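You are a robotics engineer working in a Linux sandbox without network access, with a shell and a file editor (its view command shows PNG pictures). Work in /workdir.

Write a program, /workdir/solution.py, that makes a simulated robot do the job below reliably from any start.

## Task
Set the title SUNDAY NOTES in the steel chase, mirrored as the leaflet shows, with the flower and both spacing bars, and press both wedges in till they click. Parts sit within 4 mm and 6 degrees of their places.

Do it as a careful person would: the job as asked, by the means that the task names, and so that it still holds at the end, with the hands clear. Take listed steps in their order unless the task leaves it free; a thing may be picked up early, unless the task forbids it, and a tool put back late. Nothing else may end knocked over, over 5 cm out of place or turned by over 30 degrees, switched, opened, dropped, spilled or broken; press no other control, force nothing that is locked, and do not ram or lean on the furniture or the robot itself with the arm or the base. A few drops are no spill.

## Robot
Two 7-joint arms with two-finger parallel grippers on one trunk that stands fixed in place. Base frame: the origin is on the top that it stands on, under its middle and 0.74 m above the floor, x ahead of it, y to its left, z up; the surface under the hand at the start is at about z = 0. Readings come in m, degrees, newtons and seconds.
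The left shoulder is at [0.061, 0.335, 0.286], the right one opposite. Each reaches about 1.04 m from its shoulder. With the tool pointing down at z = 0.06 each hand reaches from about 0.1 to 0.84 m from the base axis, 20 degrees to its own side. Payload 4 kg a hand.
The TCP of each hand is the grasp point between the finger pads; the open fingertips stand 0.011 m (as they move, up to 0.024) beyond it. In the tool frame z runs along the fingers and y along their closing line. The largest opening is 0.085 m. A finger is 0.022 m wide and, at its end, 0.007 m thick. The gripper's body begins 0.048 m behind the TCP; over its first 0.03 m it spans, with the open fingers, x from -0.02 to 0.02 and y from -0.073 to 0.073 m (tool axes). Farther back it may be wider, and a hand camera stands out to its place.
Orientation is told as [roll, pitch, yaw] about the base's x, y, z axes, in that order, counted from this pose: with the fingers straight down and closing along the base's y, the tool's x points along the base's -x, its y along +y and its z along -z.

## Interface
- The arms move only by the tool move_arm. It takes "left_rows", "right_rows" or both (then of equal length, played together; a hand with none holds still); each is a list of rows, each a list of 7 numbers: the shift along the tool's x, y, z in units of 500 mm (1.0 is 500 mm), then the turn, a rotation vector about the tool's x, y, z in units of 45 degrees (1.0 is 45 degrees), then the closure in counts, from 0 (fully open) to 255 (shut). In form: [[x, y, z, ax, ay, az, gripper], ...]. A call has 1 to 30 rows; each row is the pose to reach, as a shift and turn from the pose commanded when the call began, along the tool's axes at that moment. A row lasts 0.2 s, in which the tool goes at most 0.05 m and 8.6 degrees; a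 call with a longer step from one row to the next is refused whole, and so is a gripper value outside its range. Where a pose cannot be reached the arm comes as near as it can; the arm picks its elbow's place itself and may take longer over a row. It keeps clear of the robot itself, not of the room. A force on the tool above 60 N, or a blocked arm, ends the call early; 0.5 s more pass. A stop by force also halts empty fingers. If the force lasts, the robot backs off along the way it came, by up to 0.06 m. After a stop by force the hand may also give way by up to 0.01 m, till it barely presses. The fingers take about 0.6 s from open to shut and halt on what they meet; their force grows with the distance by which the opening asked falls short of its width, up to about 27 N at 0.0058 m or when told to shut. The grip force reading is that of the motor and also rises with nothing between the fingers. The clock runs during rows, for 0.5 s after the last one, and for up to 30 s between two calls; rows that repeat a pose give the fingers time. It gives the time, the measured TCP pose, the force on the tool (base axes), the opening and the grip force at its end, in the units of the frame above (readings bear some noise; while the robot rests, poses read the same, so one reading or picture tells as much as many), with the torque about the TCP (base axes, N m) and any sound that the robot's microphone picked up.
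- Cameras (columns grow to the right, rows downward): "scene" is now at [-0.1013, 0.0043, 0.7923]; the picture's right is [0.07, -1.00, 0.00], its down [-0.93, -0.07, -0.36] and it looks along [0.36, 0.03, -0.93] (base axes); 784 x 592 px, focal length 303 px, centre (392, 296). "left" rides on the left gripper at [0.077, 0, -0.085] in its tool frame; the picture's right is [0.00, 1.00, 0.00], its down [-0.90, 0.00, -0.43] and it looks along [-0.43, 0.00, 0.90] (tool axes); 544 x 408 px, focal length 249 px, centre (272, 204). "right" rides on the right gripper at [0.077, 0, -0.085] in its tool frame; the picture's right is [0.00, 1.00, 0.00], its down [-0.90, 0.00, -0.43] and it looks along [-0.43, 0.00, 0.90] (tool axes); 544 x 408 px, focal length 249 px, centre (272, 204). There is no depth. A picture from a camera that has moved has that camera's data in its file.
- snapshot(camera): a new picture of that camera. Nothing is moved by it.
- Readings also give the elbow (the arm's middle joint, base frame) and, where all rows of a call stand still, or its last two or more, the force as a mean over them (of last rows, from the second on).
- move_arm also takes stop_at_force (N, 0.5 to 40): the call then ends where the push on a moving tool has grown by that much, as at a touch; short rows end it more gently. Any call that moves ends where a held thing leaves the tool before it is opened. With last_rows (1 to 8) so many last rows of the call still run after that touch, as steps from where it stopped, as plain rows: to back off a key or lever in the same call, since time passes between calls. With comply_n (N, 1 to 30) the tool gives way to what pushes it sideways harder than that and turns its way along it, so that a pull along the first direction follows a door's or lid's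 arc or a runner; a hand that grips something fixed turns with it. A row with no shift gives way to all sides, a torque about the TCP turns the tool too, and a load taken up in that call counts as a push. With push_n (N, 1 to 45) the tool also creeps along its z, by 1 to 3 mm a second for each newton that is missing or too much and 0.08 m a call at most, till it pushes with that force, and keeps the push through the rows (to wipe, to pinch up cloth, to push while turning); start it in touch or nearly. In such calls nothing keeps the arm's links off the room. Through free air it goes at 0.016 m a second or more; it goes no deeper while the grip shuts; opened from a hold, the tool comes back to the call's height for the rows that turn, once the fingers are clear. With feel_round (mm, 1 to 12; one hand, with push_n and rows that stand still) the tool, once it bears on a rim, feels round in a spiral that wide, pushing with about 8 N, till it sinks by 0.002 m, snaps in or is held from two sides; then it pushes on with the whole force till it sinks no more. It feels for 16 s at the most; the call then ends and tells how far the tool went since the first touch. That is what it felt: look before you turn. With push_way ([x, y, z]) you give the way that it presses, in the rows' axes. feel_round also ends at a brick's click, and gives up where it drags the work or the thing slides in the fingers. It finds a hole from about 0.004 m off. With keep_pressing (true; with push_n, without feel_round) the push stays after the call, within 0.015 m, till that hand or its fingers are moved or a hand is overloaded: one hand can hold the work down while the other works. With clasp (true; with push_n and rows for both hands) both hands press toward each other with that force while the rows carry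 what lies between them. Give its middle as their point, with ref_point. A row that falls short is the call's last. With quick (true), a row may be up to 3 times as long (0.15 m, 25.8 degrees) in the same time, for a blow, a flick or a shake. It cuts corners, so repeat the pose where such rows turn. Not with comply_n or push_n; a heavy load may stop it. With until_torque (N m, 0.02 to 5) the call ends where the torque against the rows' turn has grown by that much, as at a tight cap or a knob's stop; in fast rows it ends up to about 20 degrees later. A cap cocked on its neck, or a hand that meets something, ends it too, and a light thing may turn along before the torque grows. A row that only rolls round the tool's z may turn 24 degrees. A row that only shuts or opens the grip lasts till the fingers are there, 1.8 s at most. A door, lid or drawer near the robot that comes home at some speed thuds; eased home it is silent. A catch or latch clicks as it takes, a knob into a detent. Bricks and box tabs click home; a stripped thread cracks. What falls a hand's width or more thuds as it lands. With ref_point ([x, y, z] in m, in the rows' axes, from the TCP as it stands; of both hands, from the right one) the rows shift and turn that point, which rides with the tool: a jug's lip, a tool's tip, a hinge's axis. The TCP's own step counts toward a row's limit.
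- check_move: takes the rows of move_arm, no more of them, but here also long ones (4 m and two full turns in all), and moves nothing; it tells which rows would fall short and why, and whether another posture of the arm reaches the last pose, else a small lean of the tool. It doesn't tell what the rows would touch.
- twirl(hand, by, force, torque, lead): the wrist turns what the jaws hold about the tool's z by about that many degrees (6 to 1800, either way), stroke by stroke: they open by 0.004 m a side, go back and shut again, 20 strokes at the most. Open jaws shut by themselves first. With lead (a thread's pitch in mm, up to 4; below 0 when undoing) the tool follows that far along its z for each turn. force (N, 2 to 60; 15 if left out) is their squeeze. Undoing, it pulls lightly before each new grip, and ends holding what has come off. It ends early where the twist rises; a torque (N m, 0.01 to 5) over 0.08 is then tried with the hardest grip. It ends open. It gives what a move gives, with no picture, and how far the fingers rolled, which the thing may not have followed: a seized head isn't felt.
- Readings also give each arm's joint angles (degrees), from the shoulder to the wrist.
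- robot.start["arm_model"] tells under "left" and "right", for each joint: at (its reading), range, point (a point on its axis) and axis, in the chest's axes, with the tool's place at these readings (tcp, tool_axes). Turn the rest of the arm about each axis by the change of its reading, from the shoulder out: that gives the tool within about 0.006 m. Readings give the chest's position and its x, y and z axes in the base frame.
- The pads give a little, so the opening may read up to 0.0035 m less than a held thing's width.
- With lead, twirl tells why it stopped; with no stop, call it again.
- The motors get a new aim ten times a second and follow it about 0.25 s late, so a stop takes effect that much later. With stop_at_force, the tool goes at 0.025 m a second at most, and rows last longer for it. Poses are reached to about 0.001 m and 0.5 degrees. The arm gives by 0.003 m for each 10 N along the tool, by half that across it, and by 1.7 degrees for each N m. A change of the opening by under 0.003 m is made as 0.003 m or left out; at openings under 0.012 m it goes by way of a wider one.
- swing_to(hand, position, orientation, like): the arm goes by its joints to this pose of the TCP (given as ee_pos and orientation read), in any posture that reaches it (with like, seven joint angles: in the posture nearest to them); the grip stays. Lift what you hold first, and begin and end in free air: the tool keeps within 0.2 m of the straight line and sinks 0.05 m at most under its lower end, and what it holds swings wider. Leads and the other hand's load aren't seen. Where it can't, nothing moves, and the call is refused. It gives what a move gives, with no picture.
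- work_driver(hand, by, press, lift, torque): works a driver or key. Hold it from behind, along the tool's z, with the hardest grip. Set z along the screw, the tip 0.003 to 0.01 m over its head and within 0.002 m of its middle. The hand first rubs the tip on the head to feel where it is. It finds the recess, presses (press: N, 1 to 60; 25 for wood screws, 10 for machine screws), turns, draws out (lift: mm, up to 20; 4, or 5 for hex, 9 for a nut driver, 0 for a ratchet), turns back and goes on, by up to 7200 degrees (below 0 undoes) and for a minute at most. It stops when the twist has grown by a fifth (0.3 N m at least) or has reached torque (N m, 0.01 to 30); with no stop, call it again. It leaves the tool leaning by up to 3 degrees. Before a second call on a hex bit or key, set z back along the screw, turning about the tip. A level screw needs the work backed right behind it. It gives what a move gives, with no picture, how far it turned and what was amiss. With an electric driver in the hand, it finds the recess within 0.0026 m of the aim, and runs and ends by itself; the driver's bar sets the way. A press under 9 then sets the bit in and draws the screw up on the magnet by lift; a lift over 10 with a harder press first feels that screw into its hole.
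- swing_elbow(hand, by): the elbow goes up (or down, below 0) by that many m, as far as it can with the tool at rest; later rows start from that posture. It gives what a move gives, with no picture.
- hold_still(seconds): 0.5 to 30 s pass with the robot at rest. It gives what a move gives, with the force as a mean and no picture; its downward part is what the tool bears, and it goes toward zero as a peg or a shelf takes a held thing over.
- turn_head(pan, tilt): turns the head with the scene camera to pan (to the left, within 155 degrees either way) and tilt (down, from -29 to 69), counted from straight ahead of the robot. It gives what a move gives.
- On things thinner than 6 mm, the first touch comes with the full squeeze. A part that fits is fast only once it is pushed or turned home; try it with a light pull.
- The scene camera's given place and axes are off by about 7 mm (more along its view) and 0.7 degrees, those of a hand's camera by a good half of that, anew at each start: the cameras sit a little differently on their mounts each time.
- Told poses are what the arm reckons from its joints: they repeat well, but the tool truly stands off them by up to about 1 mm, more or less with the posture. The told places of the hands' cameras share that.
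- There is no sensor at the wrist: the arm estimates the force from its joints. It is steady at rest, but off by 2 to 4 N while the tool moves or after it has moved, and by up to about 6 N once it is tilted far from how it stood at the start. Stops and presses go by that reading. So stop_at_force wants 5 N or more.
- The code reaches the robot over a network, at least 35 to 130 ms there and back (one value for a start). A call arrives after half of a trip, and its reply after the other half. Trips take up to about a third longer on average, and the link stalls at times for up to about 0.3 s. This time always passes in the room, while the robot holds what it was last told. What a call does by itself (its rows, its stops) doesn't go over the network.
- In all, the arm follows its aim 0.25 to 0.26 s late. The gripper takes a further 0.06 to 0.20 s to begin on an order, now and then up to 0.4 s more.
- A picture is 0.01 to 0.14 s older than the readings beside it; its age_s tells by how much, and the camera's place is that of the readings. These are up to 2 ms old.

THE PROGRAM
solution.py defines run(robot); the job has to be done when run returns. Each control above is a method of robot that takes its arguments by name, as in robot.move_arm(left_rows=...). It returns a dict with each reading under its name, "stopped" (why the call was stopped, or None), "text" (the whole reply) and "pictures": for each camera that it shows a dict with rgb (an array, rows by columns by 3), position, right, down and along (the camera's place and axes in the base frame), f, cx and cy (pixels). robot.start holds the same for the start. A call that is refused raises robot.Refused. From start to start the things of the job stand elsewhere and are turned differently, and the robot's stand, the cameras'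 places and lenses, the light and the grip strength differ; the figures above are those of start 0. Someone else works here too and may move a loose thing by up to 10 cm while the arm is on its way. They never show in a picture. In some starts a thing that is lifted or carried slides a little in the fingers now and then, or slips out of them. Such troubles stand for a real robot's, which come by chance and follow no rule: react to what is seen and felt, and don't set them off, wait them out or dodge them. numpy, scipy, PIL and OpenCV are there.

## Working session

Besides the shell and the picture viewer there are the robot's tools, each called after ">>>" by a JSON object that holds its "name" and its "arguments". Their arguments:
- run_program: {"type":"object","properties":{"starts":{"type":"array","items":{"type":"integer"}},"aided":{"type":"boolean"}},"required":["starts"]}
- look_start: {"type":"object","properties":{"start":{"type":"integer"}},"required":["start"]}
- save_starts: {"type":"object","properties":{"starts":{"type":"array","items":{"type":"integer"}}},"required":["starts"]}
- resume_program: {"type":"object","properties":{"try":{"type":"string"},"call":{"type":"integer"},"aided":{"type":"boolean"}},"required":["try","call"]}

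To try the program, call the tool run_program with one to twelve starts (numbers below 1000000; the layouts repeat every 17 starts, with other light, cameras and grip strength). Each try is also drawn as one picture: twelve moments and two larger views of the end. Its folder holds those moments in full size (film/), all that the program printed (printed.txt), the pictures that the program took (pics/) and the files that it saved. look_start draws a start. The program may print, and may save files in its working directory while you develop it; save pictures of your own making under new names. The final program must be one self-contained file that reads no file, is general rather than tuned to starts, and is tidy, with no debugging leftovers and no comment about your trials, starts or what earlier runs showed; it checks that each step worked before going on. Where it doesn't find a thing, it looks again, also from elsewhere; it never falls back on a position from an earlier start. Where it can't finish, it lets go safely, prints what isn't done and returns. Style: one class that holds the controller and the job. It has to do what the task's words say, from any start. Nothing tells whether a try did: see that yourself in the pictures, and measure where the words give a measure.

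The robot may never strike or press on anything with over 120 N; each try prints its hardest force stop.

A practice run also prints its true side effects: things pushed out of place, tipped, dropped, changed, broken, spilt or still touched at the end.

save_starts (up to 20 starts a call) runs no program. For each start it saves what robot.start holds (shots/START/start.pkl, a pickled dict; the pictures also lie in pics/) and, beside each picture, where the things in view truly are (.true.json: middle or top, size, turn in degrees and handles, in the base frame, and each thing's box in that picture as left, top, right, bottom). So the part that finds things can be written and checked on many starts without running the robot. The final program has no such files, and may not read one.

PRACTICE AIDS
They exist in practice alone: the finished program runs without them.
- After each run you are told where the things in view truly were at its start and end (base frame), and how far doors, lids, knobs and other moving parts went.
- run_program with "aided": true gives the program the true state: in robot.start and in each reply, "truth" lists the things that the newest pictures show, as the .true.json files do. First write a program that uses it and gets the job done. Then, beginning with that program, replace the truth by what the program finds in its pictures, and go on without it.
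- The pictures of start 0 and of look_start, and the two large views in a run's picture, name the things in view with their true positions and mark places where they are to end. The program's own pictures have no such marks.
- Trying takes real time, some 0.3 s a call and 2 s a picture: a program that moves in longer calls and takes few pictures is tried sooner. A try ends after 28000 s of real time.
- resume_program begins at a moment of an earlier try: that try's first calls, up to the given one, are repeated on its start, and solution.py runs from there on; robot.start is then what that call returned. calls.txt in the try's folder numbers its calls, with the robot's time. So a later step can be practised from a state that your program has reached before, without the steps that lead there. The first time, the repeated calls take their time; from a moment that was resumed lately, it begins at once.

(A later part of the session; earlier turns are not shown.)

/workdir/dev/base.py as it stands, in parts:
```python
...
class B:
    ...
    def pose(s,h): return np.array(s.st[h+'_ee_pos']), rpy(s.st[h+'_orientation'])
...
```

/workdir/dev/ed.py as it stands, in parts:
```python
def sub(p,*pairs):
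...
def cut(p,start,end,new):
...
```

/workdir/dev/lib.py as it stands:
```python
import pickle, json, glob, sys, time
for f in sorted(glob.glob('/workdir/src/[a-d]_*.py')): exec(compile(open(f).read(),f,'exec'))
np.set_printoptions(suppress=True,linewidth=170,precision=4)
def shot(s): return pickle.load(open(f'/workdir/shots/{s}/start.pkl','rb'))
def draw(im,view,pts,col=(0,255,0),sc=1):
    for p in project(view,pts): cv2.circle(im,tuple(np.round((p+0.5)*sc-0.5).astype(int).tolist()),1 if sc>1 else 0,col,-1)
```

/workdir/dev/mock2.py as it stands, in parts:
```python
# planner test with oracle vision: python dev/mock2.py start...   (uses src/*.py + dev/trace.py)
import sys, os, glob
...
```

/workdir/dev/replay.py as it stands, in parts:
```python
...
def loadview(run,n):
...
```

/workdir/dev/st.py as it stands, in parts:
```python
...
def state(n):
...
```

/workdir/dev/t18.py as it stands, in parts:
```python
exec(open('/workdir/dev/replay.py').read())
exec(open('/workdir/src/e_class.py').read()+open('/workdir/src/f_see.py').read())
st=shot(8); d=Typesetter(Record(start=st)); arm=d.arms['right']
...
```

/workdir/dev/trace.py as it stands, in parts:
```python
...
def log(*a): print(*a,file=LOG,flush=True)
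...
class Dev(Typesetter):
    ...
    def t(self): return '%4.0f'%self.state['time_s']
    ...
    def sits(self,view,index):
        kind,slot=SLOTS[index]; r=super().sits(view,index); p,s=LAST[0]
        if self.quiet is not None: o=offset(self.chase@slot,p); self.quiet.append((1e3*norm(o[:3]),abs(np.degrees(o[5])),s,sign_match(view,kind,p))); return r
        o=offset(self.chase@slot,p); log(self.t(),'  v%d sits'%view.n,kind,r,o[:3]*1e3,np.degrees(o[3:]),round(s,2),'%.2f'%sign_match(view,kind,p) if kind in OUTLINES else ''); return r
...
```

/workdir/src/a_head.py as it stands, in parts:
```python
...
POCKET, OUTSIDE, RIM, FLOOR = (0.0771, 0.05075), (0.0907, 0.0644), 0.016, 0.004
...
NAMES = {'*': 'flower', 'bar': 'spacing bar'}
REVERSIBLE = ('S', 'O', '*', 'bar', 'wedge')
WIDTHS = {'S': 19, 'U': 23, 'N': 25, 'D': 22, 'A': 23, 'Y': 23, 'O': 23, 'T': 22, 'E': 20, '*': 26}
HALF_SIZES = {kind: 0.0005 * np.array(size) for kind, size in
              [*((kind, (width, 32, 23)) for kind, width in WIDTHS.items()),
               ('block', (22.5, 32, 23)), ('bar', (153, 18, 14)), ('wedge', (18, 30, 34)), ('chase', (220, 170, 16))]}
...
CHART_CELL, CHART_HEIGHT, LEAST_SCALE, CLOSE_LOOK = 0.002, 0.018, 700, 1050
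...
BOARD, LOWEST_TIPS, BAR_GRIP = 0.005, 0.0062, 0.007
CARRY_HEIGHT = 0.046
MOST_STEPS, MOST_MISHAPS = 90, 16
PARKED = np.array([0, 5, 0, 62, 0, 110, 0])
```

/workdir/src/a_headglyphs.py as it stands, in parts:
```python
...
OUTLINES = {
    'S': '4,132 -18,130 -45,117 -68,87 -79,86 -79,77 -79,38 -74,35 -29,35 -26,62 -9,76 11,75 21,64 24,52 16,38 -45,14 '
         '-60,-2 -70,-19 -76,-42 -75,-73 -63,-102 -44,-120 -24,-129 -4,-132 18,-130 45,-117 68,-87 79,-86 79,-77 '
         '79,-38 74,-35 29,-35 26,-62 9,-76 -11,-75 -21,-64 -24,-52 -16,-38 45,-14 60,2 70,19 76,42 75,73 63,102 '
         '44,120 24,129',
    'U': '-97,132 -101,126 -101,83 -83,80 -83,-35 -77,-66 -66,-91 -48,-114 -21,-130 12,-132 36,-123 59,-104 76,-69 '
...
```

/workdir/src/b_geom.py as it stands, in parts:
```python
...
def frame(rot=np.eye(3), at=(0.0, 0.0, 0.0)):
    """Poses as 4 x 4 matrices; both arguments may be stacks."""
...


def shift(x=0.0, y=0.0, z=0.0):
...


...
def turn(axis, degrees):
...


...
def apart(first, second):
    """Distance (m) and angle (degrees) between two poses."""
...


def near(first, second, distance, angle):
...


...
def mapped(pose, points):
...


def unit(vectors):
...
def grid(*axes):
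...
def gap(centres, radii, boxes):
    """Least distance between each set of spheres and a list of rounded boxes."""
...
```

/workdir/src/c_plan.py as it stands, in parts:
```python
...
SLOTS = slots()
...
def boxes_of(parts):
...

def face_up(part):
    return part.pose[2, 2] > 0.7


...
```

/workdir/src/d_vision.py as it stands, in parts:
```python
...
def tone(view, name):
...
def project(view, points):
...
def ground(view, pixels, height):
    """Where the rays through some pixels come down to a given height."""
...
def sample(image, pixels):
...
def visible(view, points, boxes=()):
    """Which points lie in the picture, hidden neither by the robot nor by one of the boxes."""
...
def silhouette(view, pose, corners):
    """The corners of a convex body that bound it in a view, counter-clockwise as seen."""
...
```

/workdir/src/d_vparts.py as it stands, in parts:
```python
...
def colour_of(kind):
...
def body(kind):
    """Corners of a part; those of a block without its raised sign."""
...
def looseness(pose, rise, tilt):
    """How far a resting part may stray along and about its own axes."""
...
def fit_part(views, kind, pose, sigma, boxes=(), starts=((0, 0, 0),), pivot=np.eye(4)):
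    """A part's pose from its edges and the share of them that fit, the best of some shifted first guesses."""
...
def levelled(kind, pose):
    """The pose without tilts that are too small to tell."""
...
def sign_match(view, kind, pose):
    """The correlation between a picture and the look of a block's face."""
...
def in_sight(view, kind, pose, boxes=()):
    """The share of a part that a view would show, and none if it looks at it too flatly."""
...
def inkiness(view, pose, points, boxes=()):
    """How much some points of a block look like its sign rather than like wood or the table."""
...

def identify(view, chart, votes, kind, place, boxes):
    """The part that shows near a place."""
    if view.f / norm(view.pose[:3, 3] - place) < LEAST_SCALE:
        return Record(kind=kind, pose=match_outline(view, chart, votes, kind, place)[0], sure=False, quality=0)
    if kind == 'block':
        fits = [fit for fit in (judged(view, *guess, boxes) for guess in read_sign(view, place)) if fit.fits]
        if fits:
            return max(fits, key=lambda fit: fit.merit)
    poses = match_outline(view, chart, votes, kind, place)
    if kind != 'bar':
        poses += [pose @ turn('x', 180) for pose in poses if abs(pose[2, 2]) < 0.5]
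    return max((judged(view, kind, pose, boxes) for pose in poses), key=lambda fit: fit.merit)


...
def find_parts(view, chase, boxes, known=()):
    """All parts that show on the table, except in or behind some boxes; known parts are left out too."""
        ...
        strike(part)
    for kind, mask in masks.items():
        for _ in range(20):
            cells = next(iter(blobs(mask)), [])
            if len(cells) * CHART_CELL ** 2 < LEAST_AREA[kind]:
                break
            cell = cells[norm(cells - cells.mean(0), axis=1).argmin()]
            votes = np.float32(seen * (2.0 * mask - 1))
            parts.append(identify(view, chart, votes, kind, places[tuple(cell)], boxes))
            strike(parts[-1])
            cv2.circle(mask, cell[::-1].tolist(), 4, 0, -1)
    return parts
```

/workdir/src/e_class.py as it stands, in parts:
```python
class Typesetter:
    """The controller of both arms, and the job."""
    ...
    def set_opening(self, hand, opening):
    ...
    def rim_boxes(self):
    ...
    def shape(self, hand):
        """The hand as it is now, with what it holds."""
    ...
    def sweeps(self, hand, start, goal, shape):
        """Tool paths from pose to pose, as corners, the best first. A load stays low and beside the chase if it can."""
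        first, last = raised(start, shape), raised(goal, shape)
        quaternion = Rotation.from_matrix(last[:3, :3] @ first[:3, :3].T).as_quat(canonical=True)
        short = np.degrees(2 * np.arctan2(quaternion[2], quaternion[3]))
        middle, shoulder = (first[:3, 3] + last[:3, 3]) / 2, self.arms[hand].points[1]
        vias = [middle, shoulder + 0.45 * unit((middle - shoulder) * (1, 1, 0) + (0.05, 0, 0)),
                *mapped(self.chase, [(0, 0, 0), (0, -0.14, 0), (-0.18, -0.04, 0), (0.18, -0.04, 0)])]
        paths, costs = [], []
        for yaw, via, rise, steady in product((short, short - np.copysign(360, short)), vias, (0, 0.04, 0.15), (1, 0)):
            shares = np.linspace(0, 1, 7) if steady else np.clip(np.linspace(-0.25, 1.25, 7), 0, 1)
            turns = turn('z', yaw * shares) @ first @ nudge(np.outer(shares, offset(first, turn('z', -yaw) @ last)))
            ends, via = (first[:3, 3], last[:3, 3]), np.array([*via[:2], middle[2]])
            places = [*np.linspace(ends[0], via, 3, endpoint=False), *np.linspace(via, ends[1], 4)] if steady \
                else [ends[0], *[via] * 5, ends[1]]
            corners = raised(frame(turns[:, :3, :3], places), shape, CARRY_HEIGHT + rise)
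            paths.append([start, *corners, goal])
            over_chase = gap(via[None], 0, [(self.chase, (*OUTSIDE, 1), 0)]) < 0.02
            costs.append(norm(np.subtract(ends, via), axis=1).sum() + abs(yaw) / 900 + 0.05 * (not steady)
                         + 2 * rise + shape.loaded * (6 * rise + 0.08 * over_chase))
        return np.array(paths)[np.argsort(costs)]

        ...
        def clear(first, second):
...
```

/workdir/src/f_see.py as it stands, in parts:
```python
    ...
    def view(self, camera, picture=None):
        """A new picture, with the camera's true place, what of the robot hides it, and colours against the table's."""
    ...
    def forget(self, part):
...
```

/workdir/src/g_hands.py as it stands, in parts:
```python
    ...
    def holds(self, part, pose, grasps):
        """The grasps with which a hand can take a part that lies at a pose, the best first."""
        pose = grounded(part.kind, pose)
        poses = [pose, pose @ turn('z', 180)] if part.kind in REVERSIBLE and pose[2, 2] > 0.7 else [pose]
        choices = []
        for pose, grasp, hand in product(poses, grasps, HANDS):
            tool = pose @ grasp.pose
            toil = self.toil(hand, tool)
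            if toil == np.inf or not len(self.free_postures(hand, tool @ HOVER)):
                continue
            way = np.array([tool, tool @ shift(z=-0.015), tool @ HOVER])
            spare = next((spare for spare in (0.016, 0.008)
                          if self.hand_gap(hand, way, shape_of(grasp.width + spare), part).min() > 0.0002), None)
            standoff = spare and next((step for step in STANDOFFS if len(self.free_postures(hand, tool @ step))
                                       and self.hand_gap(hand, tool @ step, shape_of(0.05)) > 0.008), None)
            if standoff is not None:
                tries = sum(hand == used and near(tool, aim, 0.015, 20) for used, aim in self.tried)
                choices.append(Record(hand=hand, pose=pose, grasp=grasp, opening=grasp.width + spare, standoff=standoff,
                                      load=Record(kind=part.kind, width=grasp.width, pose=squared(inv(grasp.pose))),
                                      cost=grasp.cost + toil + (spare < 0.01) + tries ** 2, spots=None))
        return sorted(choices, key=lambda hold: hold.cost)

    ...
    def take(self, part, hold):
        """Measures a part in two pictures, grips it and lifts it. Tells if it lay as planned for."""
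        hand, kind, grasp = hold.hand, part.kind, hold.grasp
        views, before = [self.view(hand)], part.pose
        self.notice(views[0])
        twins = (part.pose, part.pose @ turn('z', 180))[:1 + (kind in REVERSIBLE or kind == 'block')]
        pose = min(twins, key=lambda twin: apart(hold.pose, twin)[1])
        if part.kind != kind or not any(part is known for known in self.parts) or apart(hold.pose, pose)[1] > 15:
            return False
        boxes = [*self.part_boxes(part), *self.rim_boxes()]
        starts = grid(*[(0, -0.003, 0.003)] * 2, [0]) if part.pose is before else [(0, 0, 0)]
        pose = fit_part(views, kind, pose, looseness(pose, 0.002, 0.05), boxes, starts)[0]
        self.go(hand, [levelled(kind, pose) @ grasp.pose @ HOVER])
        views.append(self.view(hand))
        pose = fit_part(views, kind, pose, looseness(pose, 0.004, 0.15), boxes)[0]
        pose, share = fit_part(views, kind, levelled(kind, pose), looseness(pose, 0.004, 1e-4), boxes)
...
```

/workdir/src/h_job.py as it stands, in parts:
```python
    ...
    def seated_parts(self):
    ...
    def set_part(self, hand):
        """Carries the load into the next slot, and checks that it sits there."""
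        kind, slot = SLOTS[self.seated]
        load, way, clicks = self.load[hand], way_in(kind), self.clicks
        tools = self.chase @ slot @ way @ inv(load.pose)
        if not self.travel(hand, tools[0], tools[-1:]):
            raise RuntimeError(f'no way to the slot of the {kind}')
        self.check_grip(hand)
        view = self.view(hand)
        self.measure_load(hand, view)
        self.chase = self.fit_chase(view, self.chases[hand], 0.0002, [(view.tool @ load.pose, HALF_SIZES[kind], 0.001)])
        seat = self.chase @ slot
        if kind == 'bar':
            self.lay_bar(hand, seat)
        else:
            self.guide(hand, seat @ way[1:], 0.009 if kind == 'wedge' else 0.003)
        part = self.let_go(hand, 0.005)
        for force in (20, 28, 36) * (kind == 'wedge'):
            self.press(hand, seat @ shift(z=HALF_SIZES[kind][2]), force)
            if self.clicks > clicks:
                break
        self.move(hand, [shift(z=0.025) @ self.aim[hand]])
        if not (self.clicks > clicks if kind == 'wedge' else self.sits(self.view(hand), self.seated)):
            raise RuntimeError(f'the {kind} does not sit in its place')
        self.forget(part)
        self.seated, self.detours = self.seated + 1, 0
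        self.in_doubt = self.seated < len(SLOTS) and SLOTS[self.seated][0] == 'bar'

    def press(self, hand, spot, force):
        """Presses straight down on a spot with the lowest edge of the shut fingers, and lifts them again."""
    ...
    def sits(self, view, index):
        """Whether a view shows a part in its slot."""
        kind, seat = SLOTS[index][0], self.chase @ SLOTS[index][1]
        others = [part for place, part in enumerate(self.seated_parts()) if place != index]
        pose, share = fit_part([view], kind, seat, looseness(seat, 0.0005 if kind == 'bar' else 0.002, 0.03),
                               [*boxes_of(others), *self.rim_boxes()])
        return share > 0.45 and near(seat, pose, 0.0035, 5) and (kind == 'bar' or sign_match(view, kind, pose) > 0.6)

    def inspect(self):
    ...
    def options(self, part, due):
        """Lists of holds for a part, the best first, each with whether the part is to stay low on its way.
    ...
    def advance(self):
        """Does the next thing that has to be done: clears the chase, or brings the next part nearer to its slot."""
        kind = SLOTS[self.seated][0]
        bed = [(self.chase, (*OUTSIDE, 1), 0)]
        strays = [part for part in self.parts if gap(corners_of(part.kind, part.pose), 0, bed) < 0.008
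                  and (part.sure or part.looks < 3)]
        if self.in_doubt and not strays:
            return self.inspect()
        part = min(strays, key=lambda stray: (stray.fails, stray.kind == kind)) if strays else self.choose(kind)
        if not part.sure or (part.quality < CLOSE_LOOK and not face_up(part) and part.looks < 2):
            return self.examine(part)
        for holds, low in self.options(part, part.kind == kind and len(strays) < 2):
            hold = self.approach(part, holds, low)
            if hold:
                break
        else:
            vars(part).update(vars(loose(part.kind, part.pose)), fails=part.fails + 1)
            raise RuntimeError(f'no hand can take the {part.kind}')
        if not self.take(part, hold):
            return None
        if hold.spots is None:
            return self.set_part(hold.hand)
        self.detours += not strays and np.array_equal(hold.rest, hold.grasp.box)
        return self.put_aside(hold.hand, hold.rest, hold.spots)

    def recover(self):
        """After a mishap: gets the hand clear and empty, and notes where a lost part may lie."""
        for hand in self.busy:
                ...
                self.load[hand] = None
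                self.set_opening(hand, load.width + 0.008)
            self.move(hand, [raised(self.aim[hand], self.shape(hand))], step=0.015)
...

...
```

View /workdir/dev/m1.png

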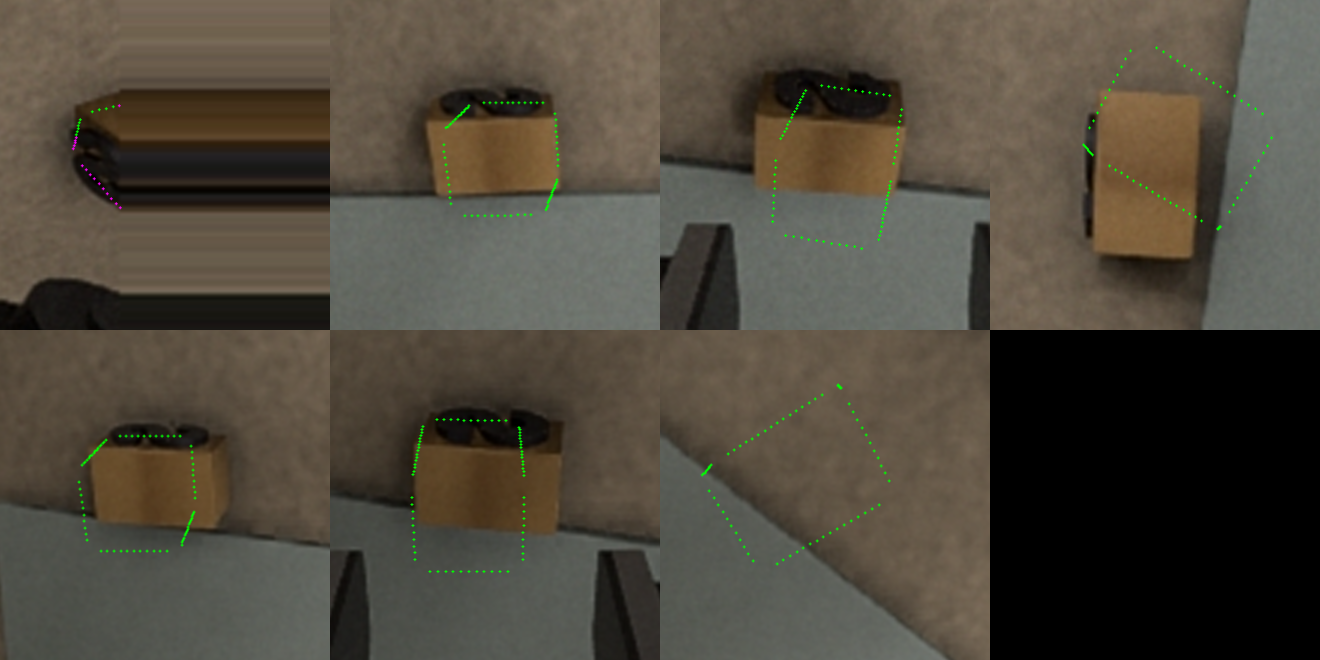

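```bash
cd /workdir && cat > dev/t19.py <<'EOF'
# hypotheses for side-lying blocks
exec(open('/workdir/dev/replay.py').read())
_j=judged; LOGJ=[]
def judged(view,kind,pose,boxes):
    r=_j(view,kind,pose,boxes); LOGJ.append(r); return r
CASES=[('21:0',(67,68,69,70,72,73),(-0.212,0.036)),('20:6',(23,24,25),(-0.332,-0.107)),('20:0',(60,61,62,63,64),(0.402,0.023))]
for run,ns,at in CASES:
    for n in ns:
        v=loadview(run,n); LOGJ.clear(); ch=v.e['chase']; P=mapped(ch,[(*at,0.012)])[0]
        out=[p for p in find_parts(v,ch,[]) if norm(p.pose[:3,3]-P)<0.03]
        print(run,n,'->',[(p.kind,bool(p.sure),int(p.quality),np.abs(p.pose[2,:3]).argmax()) for p in out],'|',' '.join('%s:%s%d %.2f%s'%(r.kind[0],'-+'[int(r.pose[2,np.abs(r.pose[2,:3]).argmax()]>0)],np.abs(r.pose[2,:3]).argmax(),r.merit,'f'*int(r.fits)) for r in LOGJ if norm(r.pose[:3,3]-P)<0.03))
EOF
python dev/t19.py 2>&1 | sed 's/np.int64//g'
```

```text
21:0 67 -> [] | 
21:0 68 -> [('block', False, 1016, (0))] | T:+2 0.61 *:+2 0.53 A:+2 0.62 A:+2 0.58 E:+2 0.51 b:-0 1.05f b:-2 0.59 b:+1 0.61 b:+1 0.97 b:-2 1.10f b:-0 0.42 b:-0 0.51 b:-0 1.95f b:-1 1.08 b:-1 0.69 b:-0 0.65 b:-0 0.57
21:0 69 -> [('block', False, 949, (0))] | *:+2 0.66 *:+2 0.56 *:+2 0.56 S:+2 0.76 A:+2 0.63 b:-0 1.11f b:-2 0.99 b:-0 0.66 b:+1 0.67 b:+1 1.03 b:-2 0.45 b:-2 0.54 b:-0 0.62 b:-0 1.87f b:-0 0.86 b:-1 0.97 b:-1 0.66 b:-0 0.42
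21:0 70 -> [('block', True, 1535, (1))] | T:+2 0.68 Y:+2 0.63 T:+2 0.67 Y:+2 0.62 *:+2 0.58 b:-0 0.85 b:-2 0.93 b:+1 1.17 b:+1 0.74 b:-0 0.54 b:-0 0.55 b:-2 0.54 b:-2 0.52 b:-0 1.11f b:-1 1.58f b:-1 0.61 b:-0 0.43 b:-0 0.37
21:0 72 -> [('block', False, 1004, (0))] | *:+2 0.53 Y:+2 0.56 A:+2 0.58 T:+2 0.56 *:+2 0.50 b:-0 1.32f b:+1 1.46 b:+1 0.64 b:-0 0.90 b:-2 0.72 b:-2 0.78 b:+1 0.93f b:-0 1.56 b:-1 1.08 b:-1 0.73 b:-0 1.05 b:-1 0.73
21:0 73 -> [('block', False, 1120, (0))] | *:+2 0.57 T:+2 0.67 A:+2 0.65 A:+2 0.63 Y:+2 0.60 b:-0 1.11f b:-2 1.11f b:+1 1.44 b:+1 0.59 b:-0 0.79 b:-2 1.16f b:-0 0.60 b:-0 1.56 b:-1 0.66 b:-1 0.95 b:-0 0.79 b:-0 0.62
20:6 23 -> [('block', True, 1441, (0))] | T:+2 0.64 T:+2 0.60 Y:+2 0.57 A:+2 0.56 *:+2 0.55 b:-0 1.29f b:-2 1.10f b:+1 1.08f b:+1 0.88f b:-0 0.51 b:-2 0.49 b:-2 0.50 b:-0 1.33f b:-1 0.91 b:-1 0.64 b:-0 0.42
20:6 24 -> [('block', False, 952, (0))] | T:+2 0.69 *:+2 0.58 A:+2 0.65 Y:+2 0.60 Y:+2 0.68 b:-0 0.79 b:-2 1.01 b:+1 0.82 b:+1 0.57 b:+1 0.39 b:-0 0.72 b:-2 0.54 b:-0 1.72 b:-1 0.85 b:-1 0.51 b:-1 0.38 b:-0 0.57
20:6 25 -> [('block', False, 1320, (0))] | T:+2 0.66 Y:+2 0.65 A:+2 0.61 A:+2 0.67 Y:+2 0.60 b:-0 0.86 b:-2 0.94 b:+1 1.05 b:+1 0.54 b:-0 0.61 b:+1 0.28 b:-2 0.47 b:-0 1.81 b:-1 1.62 b:-1 0.91f b:-0 0.71 b:-1 0.30
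20:0 60 -> [('block', False, 466, (2))] | *:+2 0.81 *:+2 0.76 *:+2 0.80 S:+2 0.83 A:+2 0.78 b:-0 1.26f b:-2 1.54f b:-2 1.48 b:-0 0.78 b:-2 0.54 b:-0 0.47 b:+1 1.40 b:+1 0.66 b:-0 1.14 b:-0 0.67 b:-0 0.76 b:-1 0.69 b:-1 1.21
20:0 61 -> [('block', False, 318, (2))] | b:-0 1.15f b:-2 1.40 b:-0 1.37f b:-2 1.80f b:-0 1.15f b:-2 1.59f b:+1 0.92 b:+1 0.62 b:-0 0.66 b:-0 1.64f b:-0 0.61 b:-1 0.62 b:-1 0.81
20:0 62 -> [('block', True, 1451, (0))] | Y:+2 0.65 A:+2 0.63 T:+2 0.59 A:+2 0.59 Y:+2 0.56 b:-0 0.84 b:-2 1.21f b:+1 1.45f b:+1 0.42 b:+1 1.04 b:-2 0.47 b:-0 0.58 b:-0 1.95f b:-1 1.75f b:-1 0.61 b:-1 0.71 b:-0 0.57
20:0 63 -> [('block', False, 720, (0))] | *:+2 0.71 *:+2 0.64 *:+2 0.68 S:+2 0.74 A:+2 0.71 b:-0 1.03f b:-2 0.93 b:-0 0.66 b:+1 0.72 b:+1 0.99 b:-2 0.62 b:-2 0.67 b:-0 0.39 b:-0 1.59f b:-0 1.25 b:-1 1.07 b:-1 0.67 b:-0 0.75
20:0 64 -> [('block', True, 1181, (0))] | *:+2 0.59 A:+2 0.67 Y:+2 0.64 A:+2 0.62 Y:+2 0.52 b:-0 1.06f b:-2 1.06f b:+1 0.59 b:+1 0.96 b:-0 0.62 b:-2 0.42 b:-0 0.57 b:-2 0.57 b:-0 2.06f b:-1 1.27 b:-1 0.52 b:-0 0.71 b:-0 0.63
```

```bash
cd /workdir && cat > /tmp/ov.py <<'EOF'
def overlap(view, kind, pose):
    """How well a part's outline and the patch of its colour cover each other, from 0 to 1."""
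    corners = project(view, mapped(pose, silhouette(view, pose, body(kind))))
    middle, reach = corners.mean(0), 0.033 * view.f / norm(view.pose[:3, 3] - pose[:3, 3])
    pixels = middle + reach * grid(*[np.linspace(-1.2, 1.2, 80)] * 2)
    sides, rays = np.roll(corners, -1, 0) - corners, pixels[:, None] - corners
    inside = (sides[:, 0] * rays[..., 1] < sides[:, 1] * rays[..., 0]).all(1)
    tint, dark = (sample(tone(view, name), pixels) for name in (colour_of(kind), 'dark'))
    coloured = tint > np.percentile(tint, 90) * 0.35
    inked = inside & ~coloured & (dark > 0.3)
    return (inside & coloured).sum() / max(1, ((inside | coloured) & ~inked).sum())
EOF
sed -e 's#^_j=judged#exec(open("/tmp/ov.py").read())\n_j=judged#' -e 's#r=_j(view,kind,pose,boxes);#r=_j(view,kind,pose,boxes); r.ov=overlap(view,kind,r.pose);#' -e "s#%.2f%s'%(r.kind\[0\],#%.2f%s/%.2f'%('',#" -e "s#'f'\*int(r.fits))#'f'*int(r.fits),r.ov)#" -e "s#for r in LOGJ if norm(r.pose\[:3,3\]-P)<0.03#for r in sorted(LOGJ,key=lambda r:-r.ov)[:9] if r.kind=='block' and norm(r.pose[:3,3]-P)<0.03#" dev/t19.py > /tmp/t19b.py; python /tmp/t19b.py 2>&1 | sed 's/np.int64//g' | cut -c1-200
```

```text
21:0 67 -> [] | 
21:0 68 -> [('block', False, 1016, (0))] | :-0 1.05f/0.91 :-0 1.95f/0.91 :-2 1.10f/0.89 :+1 0.61/0.74 :-1 1.08/0.74 :-2 0.59/0.73 :+1 0.97/0.73 :-0 0.65/0.72 :-1 0.69/0.71
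21:0 69 -> [('block', False, 949, (0))] | :-0 1.87f/0.91 :-0 1.11f/0.90 :-2 0.99/0.84 :-0 0.66/0.80 :-0 0.86/0.74 :-2 0.54/0.73 :-2 0.45/0.70 :-1 0.97/0.70 :+1 0.67/0.69
21:0 70 -> [('block', True, 1535, (1))] | :-2 0.93/0.92 :-0 1.11f/0.90 :-0 0.85/0.87 :+1 0.74/0.82 :+1 1.17/0.79 :-1 1.58f/0.79 :-1 0.61/0.79
21:0 72 -> [('block', False, 1004, (0))] | :-2 0.78/0.97 :-0 1.32f/0.96 :-0 1.56/0.95 :-2 0.72/0.94 :-0 0.90/0.94 :-1 1.08/0.92 :-0 1.05/0.91 :-1 0.73/0.91
21:0 73 -> [('block', False, 1120, (0))] | :-0 1.11f/0.97 :-2 1.11f/0.97 :-2 1.16f/0.97 :-0 1.56/0.96
20:6 23 -> [('block', True, 1441, (0))] | :-2 1.10f/0.91 :-0 1.33f/0.88 :-0 1.29f/0.87 :-1 0.64/0.80
20:6 24 -> [('block', False, 952, (0))] | :-2 1.01/0.97 :-0 1.72/0.93 :-0 0.79/0.92 :+1 0.82/0.91 :+1 0.57/0.86 :-2 0.54/0.85 :-1 0.51/0.85 :-0 0.72/0.82
20:6 25 -> [('block', False, 1320, (0))] | :-2 0.94/0.97 :-0 1.81/0.96 :-0 0.86/0.95 :+1 1.05/0.91 :-0 0.71/0.86 :-2 0.47/0.83 :-0 0.61/0.82 :-1 1.62/0.82
20:0 60 -> [('block', False, 466, (2))] | :-2 1.54f/0.96 :-0 1.26f/0.95 :-0 0.78/0.87 :-2 1.48/0.87 :-0 1.14/0.87 :-0 0.76/0.84 :-0 0.47/0.83 :+1 0.66/0.83
20:0 61 -> [('block', False, 318, (2))] | :-2 1.80f/0.85 :-0 1.37f/0.81 :-0 1.64f/0.78 :-0 1.15f/0.74 :-0 1.15f/0.73 :-2 1.40/0.68 :-2 1.59f/0.61 :-0 0.66/0.57 :-0 0.61/0.55
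20:0 62 -> [('block', True, 1451, (0))] | :-0 0.84/0.94 :-0 1.95f/0.94 :-2 1.21f/0.94 :-2 0.47/0.74 :-1 1.75f/0.73 :-0 0.57/0.72 :+1 1.45f/0.71 :-0 0.58/0.71 :-1 0.61/0.70
20:0 63 -> [('block', False, 720, (0))] | :-0 1.03f/0.92 :-2 0.93/0.92 :-0 1.59f/0.92 :-0 1.25/0.87 :-2 0.62/0.85 :-0 0.66/0.83
20:0 64 -> [('block', True, 1181, (0))] | :-2 1.06f/0.96 :-0 1.06f/0.96 :-0 2.06f/0.95 :-1 1.27/0.80 :+1 0.96/0.80 :-1 0.52/0.79
```

```bash
cd /workdir && cat > /tmp/e5.py <<'EOF'
exec(open('/workdir/dev/ed.py').read())
cut('src/d_vparts.py','def judged','def identify','''def overlap(view, kind, pose, boxes):
    """How well a block's outline and the patch of wood there cover each other, from 0 to 1; ink counts for neither."""
    corners = project(view, mapped(pose, silhouette(view, pose, body(kind))))
    scale = view.f / norm(view.pose[:3, 3] - pose[:3, 3])
    pixels = corners.mean(0) + scale * grid(*[np.arange(-0.035, 0.035, 0.001)] * 2)
    outward = unit(np.roll(corners, -1, 0) - corners)[:, ::-1] * (-1, 1)
    beyond = ((pixels[:, None] - corners) * outward).sum(-1).max(1) / scale
    counted = (beyond < 0.009) & visible(view, ground(view, pixels, BOARD), boxes)
    wood, dark = (sample(tone(view, name), pixels) for name in ('wood', 'dark'))
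    wooden = counted & (wood > 0.35 * np.percentile(wood[beyond < 0], 80))
    inside = counted & (beyond < 0) & (wooden | (dark < 0.3))
    return (inside & wooden).sum() / max(1, (inside | wooden).sum())


def judged(view, kind, pose, boxes):
    """A guess at a part, fitted to a view: its pose, whether it fits and is sure, and how good the view was."""
    pose, share = fit_part([view], kind, pose, looseness(pose, 0.002, 0.02 if kind == 'wedge' else 0.1), boxes)
    match = sign_match(view, kind, pose) if kind in OUTLINES else share
    sight = view.pose[:3, 3] - pose[:3, 3]
    part = Record(kind=kind, pose=levelled(kind, pose), fits=share > 0.55 and match > 0.7, merit=match + share / 4,
                  quality=view.f / norm(sight) * unit(sight)[2] ** 2)
    part.merit += 0.15 * (kind == 'bar' and face_up(part))
    part.merit -= (kind == 'wedge') * (0.15 * (pose[2, 2] < -0.7) + 0.08 * (abs(pose[2, 1]) > 0.7))
    if kind == 'block':
        face, cover = 0.001 * grid(np.arange(-6, 7, 2), np.arange(-10, 11, 2), [10.7]), overlap(view, kind, pose, boxes)
        ink = inkiness(view, pose, face, [(pose @ shift(z=-0.002), HALF_SIZES[kind] - (0, 0, 0.002), 0)])
        part.merit += ink - 8 * max(0, 0.88 - cover)
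        part.quality *= 0.8 + ink
        part.fits = share > 0.5 and cover > 0.85 and part.quality > CLOSE_LOOK \\
            and inkiness(view, frame(at=pose[:3, 3]), face * (1, 0.6, 1)) < 0.2
    part.sure = part.fits and in_sight(view, kind, pose, boxes) > 0.85
    return part


''')
sub('src/d_vparts.py',"places[tuple(cell)], boxes))","places[tuple(cell)], [*boxes, *boxes_of(known)]))")
sub('src/c_plan.py','''def face_up(part):''','''def twins(kind, pose):
    """The poses in which a part looks the same."""
    return [pose, pose @ turn('z', 180)] if kind in REVERSIBLE else [pose]


def face_up(part):''')
sub('src/a_head.py',"REVERSIBLE = ('S', 'O', '*', 'bar', 'wedge')","REVERSIBLE = ('S', 'O', '*', 'bar', 'wedge', 'block')")
sub('src/g_hands.py',"""        poses = [pose, pose @ turn('z', 180)] if part.kind in REVERSIBLE and pose[2, 2] > 0.7 else [pose]
""","""        poses = twins(part.kind, pose) if pose[2, 2] > 0.7 else [pose]
""","""        twins = (part.pose, part.pose @ turn('z', 180))[:1 + (kind in REVERSIBLE or kind == 'block')]
        pose = min(twins, key=lambda twin: apart(hold.pose, twin)[1])
""","""        pose = min(twins(kind, part.pose), key=lambda twin: apart(hold.pose, twin)[1])
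""")
sub('src/h_job.py',"""        pose, share = fit_part([view], kind, seat, looseness(seat, 0.0005 if kind == 'bar' else 0.002, 0.03),
                               [*boxes_of(others), *self.rim_boxes()])
        return share > 0.45 and near(seat, pose, 0.0035, 5) and (kind == 'bar' or sign_match(view, kind, pose) > 0.6)
""","""        boxes = [*boxes_of(others), *self.rim_boxes()]
        if kind == 'bar':
            top = mapped(seat, grid(*[np.linspace(0.003 - half, half - 0.003, 20) for half in HALF_SIZES[kind][:2]], [0.007]))
            blue = sample(tone(view, 'blue'), project(view, top[visible(view, top, boxes)])) > 0.5
            return blue.sum() > 0.9 * len(blue)
        pose, share = fit_part([view], kind, seat, looseness(seat, 0.002, 0.03), boxes)
        return share > 0.45 and near(seat, pose, 0.0035, 5) and sign_match(view, kind, pose) > 0.5
""",
"""        self.forget(part)
        self.seated, self.detours = self.seated + 1, 0
        self.in_doubt = self.seated < len(SLOTS) and SLOTS[self.seated][0] == 'bar'
""","""        self.count_in(part)

    def count_in(self, part):
        """Notes that a part sits in the next slot. A full row is to be inspected before its bar goes in."""
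        self.forget(part)
        self.seated, self.detours = self.seated + 1, 0
        self.in_doubt |= self.seated < len(SLOTS) and SLOTS[self.seated][0] == 'bar'
""",
"""        kind = SLOTS[self.seated][0]
        bed""","""        kind, slot = SLOTS[self.seated]
        bed""",
"""        for holds, low in self.options(""","""        if part.kind == kind != 'wedge' and any(near(self.chase @ slot, twin, 0.0025, 3) for twin in twins(kind, part.pose)):
            return self.count_in(part)
        for holds, low in self.options(""",
"self.set_opening(hand, load.width + 0.008)","self.set_opening(hand, max(load.width, self.state[hand + '_grip_width']) + 0.008)")
sub('src/e_class.py',"""        vias = [middle, shoulder + 0.45 * unit((middle - shoulder) * (1, 1, 0) + (0.05, 0, 0)),
                *mapped(self.chase, [(0, 0, 0), (0, -0.14, 0), (-0.18, -0.04, 0), (0.18, -0.04, 0)])]
        paths, costs = [], []
""","""        vias = [middle, shoulder + 0.45 * unit((middle - shoulder) * (1, 1, 0) + (0.05, 0, 0)), *mapped(self.chase, VIAS)]
        work = [(pose, half + (0, 0, 1), 0) for pose, half, _ in boxes_of(self.seated_parts())]
        paths, costs = [], []
""","""            over_chase = gap(via[None], 0, [(self.chase, (*OUTSIDE, 1), 0)]) < 0.02
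            costs.append(norm(np.subtract(ends, via), axis=1).sum() + abs(yaw) / 900 + 0.05 * (not steady)
                         + 2 * rise + shape.loaded * (6 * rise + 0.08 * over_chase))
""","""            lengths, legs = norm(np.subtract(ends, via), axis=1), np.linspace(ends, [via] * 2, 20)[..., None, :]
            risk = shape.loaded and 6 * rise + 0.08 * (gap(via[None], 0, [(self.chase, (*OUTSIDE, 1), 0)]) < 0.02) \\
                + 4 * (gap(legs, 0, work) < 0.012).mean(0) @ lengths
            costs.append(lengths.sum() + abs(yaw) / 900 + 0.05 * (not steady) + 2 * rise + risk)
""","A load stays low and beside the chase if it can.","A load stays low, and beside the work if it can.")
sub('src/a_head.py',"CARRY_HEIGHT = 0.046\n","CARRY_HEIGHT = 0.046\nVIAS = ((0, 0, 0), (0, -0.13, 0), (-0.16, -0.04, 0), (0.18, -0.04, 0), (0.11, -0.12, 0), (-0.14, 0.05, 0))\n")
sub('dev/trace.py',"        if self.quiet is not None:","        if kind=='bar': log(self.t(),'  v%d sits bar'%view.n,r); return r\n        if self.quiet is not None:")
EOF
python /tmp/e5.py; python dev/t19.py 2>&1 | sed 's/np.int64//g' | cut -d'|' -f1; cat > dev/t20.py <<'EOF'
exec(open('/workdir/dev/replay.py').read())
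exec(open('/workdir/src/e_class.py').read()+open('/workdir/src/f_see.py').read()+open('/workdir/src/g_hands.py').read()+open('/workdir/src/h_job.py').read())
import re
for f in sorted(glob.glob('/workdir/runs/0[12][019]_*/trace.txt')):
    for n in re.findall(r'v(\d+) sits bar',open(f).read()):
        r,s=re.findall(r'(\d+)_start(\d+)',f)[0]
        if int(r)<19: continue
        v=loadview(f'{r}:{s}',int(n)); d=Typesetter(Record(start=shot(int(s)))); d.chase=v.e['chase']; d.seated=v.e['seated']
        seat=d.chase@SLOTS[d.seated][1]; top=mapped(seat, grid(*[np.linspace(0.003 - half, half - 0.003, 20) for half in HALF_SIZES['bar'][:2]], [0.007]))
        b=sample(tone(v,'blue'),project(v,top[visible(v,top,[*boxes_of(d.seated_parts()),*d.rim_boxes()])]))
        rim=mapped(d.chase,grid(np.linspace(-0.06,0.06,20),[-0.058,0.058],[RIM])); rb=sample(tone(v,'blue'),project(v,rim[visible(v,rim)]))
        print(r,s,n,d.sits(v,d.seated),len(b),np.percentile(b,[5,10,50]).round(2),np.median(rb).round(2),end=' | ')
EOF
python dev/t20.py
```

```text
21:0 67 -> [] 
21:0 68 -> [('block', False, 1016, (0))] 
21:0 69 -> [('block', False, 949, (0))] 
21:0 70 -> [('block', True, 1535, (1))] 
21:0 72 -> [('block', False, 1004, (0))] 
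21:0 73 -> [('block', False, 1120, (0))] 
20:6 23 -> [('block', True, 1441, (0))] 
20:6 24 -> [('block', False, 952, (0))] 
20:6 25 -> [('block', False, 1320, (0))] 
20:0 60 -> [('block', False, 466, (2))] 
20:0 61 -> [('block', False, 318, (2))] 
20:0 62 -> [('block', True, 1451, (0))] 
20:0 63 -> [('block', False, 720, (0))] 
20:0 64 -> [('block', True, 1181, (0))] 
019 2 41 True 340 [0.87 0.88 0.91] 0.3 | 019 2 77 True 340 [0.81 0.82 0.85] 0.34 | 019 4 38 True 340 [0.84 0.85 0.9 ] 0.31 | 019 4 78 True 380 [0.86 0.87 0.92] 0.33 | 019 5 42 True 300 [0.92 0.93 0.96] 0.3 | 019 5 78 True 400 [0.85 0.86 0.9 ] 0.33 | 020 0 36 True 400 [0.84 0.84 0.88] 0.31 | 020 0 104 True 300 [0.99 1.   1.03] 0.25 | 020 1 34 True 300 [0.92 0.93 0.98] 0.29 | 020 1 70 True 300 [0.93 0.94 1.  ] 0.28 | 020 7 43 True 400 [0.85 0.86 0.89] 0.31 | 020 7 74 True 400 [0.8  0.82 0.89] 0.33 | 020 8 41 True 300 [0.87 0.88 0.9 ] 0.29 | 020 8 86 True 280 [0.88 0.89 0.97] 0.22 | 021 0 50 True 300 [0.94 0.94 0.97] 0.29 | 021 0 87 True 280 [0.9  0.92 0.99] 0.29 | 021 3 42 True 300 [0.91 0.92 0.99] 0.3 | 021 3 80 True 300 [0.88 0.89 0.97] 0.28 | 021 6 76 True 400 [0.81 0.85 0.9 ] 0.31 | 021 6 105 True 400 [0.89 0.9  0.92] 0.26 | 021 7 45 True 300 [0.94 0.95 1.02] 0.3 | 021 7 82 False 400 [0.81 0.82 0.87] 0.21 |   File "/tmp/e5.py", line 65
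    ""","""        self.count_in(part)
        ^^^^^^^^^^^^^^^^^^^^^^^^^^^^^^
SyntaxError: invalid syntax. Perhaps you forgot a comma?
```

```bash
cd /workdir && cat /tmp/e5.py && wc -l src/* && cat dev/ed.py
```

```text
exec(open('/workdir/dev/ed.py').read())
cut('src/d_vparts.py','def judged','def identify','''def overlap(view, kind, pose, boxes):
    """How well a block's outline and the patch of wood there cover each other, from 0 to 1; ink counts for neither."""
    corners = project(view, mapped(pose, silhouette(view, pose, body(kind))))
    scale = view.f / norm(view.pose[:3, 3] - pose[:3, 3])
    pixels = corners.mean(0) + scale * grid(*[np.arange(-0.035, 0.035, 0.001)] * 2)
    outward = unit(np.roll(corners, -1, 0) - corners)[:, ::-1] * (-1, 1)
    beyond = ((pixels[:, None] - corners) * outward).sum(-1).max(1) / scale
    counted = (beyond < 0.009) & visible(view, ground(view, pixels, BOARD), boxes)
    wood, dark = (sample(tone(view, name), pixels) for name in ('wood', 'dark'))
    wooden = counted & (wood > 0.35 * np.percentile(wood[beyond < 0], 80))
    inside = counted & (beyond < 0) & (wooden | (dark < 0.3))
    return (inside & wooden).sum() / max(1, (inside | wooden).sum())


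def judged(view, kind, pose, boxes):
    """A guess at a part, fitted to a view: its pose, whether it fits and is sure, and how good the view was."""
    pose, share = fit_part([view], kind, pose, looseness(pose, 0.002, 0.02 if kind == 'wedge' else 0.1), boxes)
    match = sign_match(view, kind, pose) if kind in OUTLINES else share
    sight = view.pose[:3, 3] - pose[:3, 3]
    part = Record(kind=kind, pose=levelled(kind, pose), fits=share > 0.55 and match > 0.7, merit=match + share / 4,
                  quality=view.f / norm(sight) * unit(sight)[2] ** 2)
    part.merit += 0.15 * (kind == 'bar' and face_up(part))
    part.merit -= (kind == 'wedge') * (0.15 * (pose[2, 2] < -0.7) + 0.08 * (abs(pose[2, 1]) > 0.7))
    if kind == 'block':
        face, cover = 0.001 * grid(np.arange(-6, 7, 2), np.arange(-10, 11, 2), [10.7]), overlap(view, kind, pose, boxes)
        ink = inkiness(view, pose, face, [(pose @ shift(z=-0.002), HALF_SIZES[kind] - (0, 0, 0.002), 0)])
        part.merit += ink - 8 * max(0, 0.88 - cover)
        part.quality *= 0.8 + ink
        part.fits = share > 0.5 and cover > 0.85 and part.quality > CLOSE_LOOK \\
            and inkiness(view, frame(at=pose[:3, 3]), face * (1, 0.6, 1)) < 0.2
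    part.sure = part.fits and in_sight(view, kind, pose, boxes) > 0.85
    return part


''')
sub('src/d_vparts.py',"places[tuple(cell)], boxes))","places[tuple(cell)], [*boxes, *boxes_of(known)]))")
sub('src/c_plan.py','''def face_up(part):''','''def twins(kind, pose):
    """The poses in which a part looks the same."""
    return [pose, pose @ turn('z', 180)] if kind in REVERSIBLE else [pose]


def face_up(part):''')
sub('src/a_head.py',"REVERSIBLE = ('S', 'O', '*', 'bar', 'wedge')","REVERSIBLE = ('S', 'O', '*', 'bar', 'wedge', 'block')")
sub('src/g_hands.py',"""        poses = [pose, pose @ turn('z', 180)] if part.kind in REVERSIBLE and pose[2, 2] > 0.7 else [pose]
""","""        poses = twins(part.kind, pose) if pose[2, 2] > 0.7 else [pose]
""","""        twins = (part.pose, part.pose @ turn('z', 180))[:1 + (kind in REVERSIBLE or kind == 'block')]
        pose = min(twins, key=lambda twin: apart(hold.pose, twin)[1])
""","""        pose = min(twins(kind, part.pose), key=lambda twin: apart(hold.pose, twin)[1])
""")
sub('src/h_job.py',"""        pose, share = fit_part([view], kind, seat, looseness(seat, 0.0005 if kind == 'bar' else 0.002, 0.03),
                               [*boxes_of(others), *self.rim_boxes()])
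        return share > 0.45 and near(seat, pose, 0.0035, 5) and (kind == 'bar' or sign_match(view, kind, pose) > 0.6)
""","""        boxes = [*boxes_of(others), *self.rim_boxes()]
        if kind == 'bar':
            top = mapped(seat, grid(*[np.linspace(0.003 - half, half - 0.003, 20) for half in HALF_SIZES[kind][:2]], [0.007]))
            blue = sample(tone(view, 'blue'), project(view, top[visible(view, top, boxes)])) > 0.5
            return blue.sum() > 0.9 * len(blue)
        pose, share = fit_part([view], kind, seat, looseness(seat, 0.002, 0.03), boxes)
        return share > 0.45 and near(seat, pose, 0.0035, 5) and sign_match(view, kind, pose) > 0.5
""",
"""        self.forget(part)
        self.seated, self.detours = self.seated + 1, 0
        self.in_doubt = self.seated < len(SLOTS) and SLOTS[self.seated][0] == 'bar'
""","""        self.count_in(part)

    def count_in(self, part):
        """Notes that a part sits in the next slot. A full row is to be inspected before its bar goes in."""
        self.forget(part)
        self.seated, self.detours = self.seated + 1, 0
        self.in_doubt |= self.seated < len(SLOTS) and SLOTS[self.seated][0] == 'bar'
""",
"""        kind = SLOTS[self.seated][0]
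        bed""","""        kind, slot = SLOTS[self.seated]
        bed""",
"""        for holds, low in self.options(""","""        if part.kind == kind != 'wedge' and any(near(self.chase @ slot, twin, 0.0025, 3) for twin in twins(kind, part.pose)):
            return self.count_in(part)
        for holds, low in self.options(""",
"self.set_opening(hand, load.width + 0.008)","self.set_opening(hand, max(load.width, self.state[hand + '_grip_width']) + 0.008)")
sub('src/e_class.py',"""        vias = [middle, shoulder + 0.45 * unit((middle - shoulder) * (1, 1, 0) + (0.05, 0, 0)),
                *mapped(self.chase, [(0, 0, 0), (0, -0.14, 0), (-0.18, -0.04, 0), (0.18, -0.04, 0)])]
        paths, costs = [], []
""","""        vias = [middle, shoulder + 0.45 * unit((middle - shoulder) * (1, 1, 0) + (0.05, 0, 0)), *mapped(self.chase, VIAS)]
        work = [(pose, half + (0, 0, 1), 0) for pose, half, _ in boxes_of(self.seated_parts())]
        paths, costs = [], []
""","""            over_chase = gap(via[None], 0, [(self.chase, (*OUTSIDE, 1), 0)]) < 0.02
            costs.append(norm(np.subtract(ends, via), axis=1).sum() + abs(yaw) / 900 + 0.05 * (not steady)
                         + 2 * rise + shape.loaded * (6 * rise + 0.08 * over_chase))
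""","""            lengths, legs = norm(np.subtract(ends, via), axis=1), np.linspace(ends, [via] * 2, 20)[..., None, :]
            risk = shape.loaded and 6 * rise + 0.08 * (gap(via[None], 0, [(self.chase, (*OUTSIDE, 1), 0)]) < 0.02) \\
                + 4 * (gap(legs, 0, work) < 0.012).mean(0) @ lengths
            costs.append(lengths.sum() + abs(yaw) / 900 + 0.05 * (not steady) + 2 * rise + risk)
""","A load stays low and beside the chase if it can.","A load stays low, and beside the work if it can.")
sub('src/a_head.py',"CARRY_HEIGHT = 0.046\n","CARRY_HEIGHT = 0.046\nVIAS = ((0, 0, 0), (0, -0.13, 0), (-0.16, -0.04, 0), (0.18, -0.04, 0), (0.11, -0.12, 0), (-0.14, 0.05, 0))\n")
sub('dev/trace.py',"        if self.quiet is not None:","        if kind=='bar': log(self.t(),'  v%d sits bar'%view.n,r); return r\n        if self.quiet is not None:")
   63 src/a_head.py
   31 src/a_headglyphs.py
  211 src/b_geom.py
  128 src/c_plan.py
  196 src/d_vision.py
  233 src/d_vparts.py
  280 src/e_class.py
  153 src/f_see.py
  184 src/g_hands.py
  258 src/h_job.py
    4 src/z_run.py
 1741 total
def sub(p,*pairs):
    p=p if p.startswith('/') else '/workdir/'+p
    s=open(p).read()
    for a,b in zip(pairs[::2],pairs[1::2]):
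        assert a in s,(p,a); s=s.replace(a,b)
    open(p,'w').write(s)
def cut(p,start,end,new):
    p='/workdir/'+p; s=open(p).read(); a=s.index(start); b=s.index(end,a) if end else len(s); open(p,'w').write(s[:a]+new+s[b:])
```

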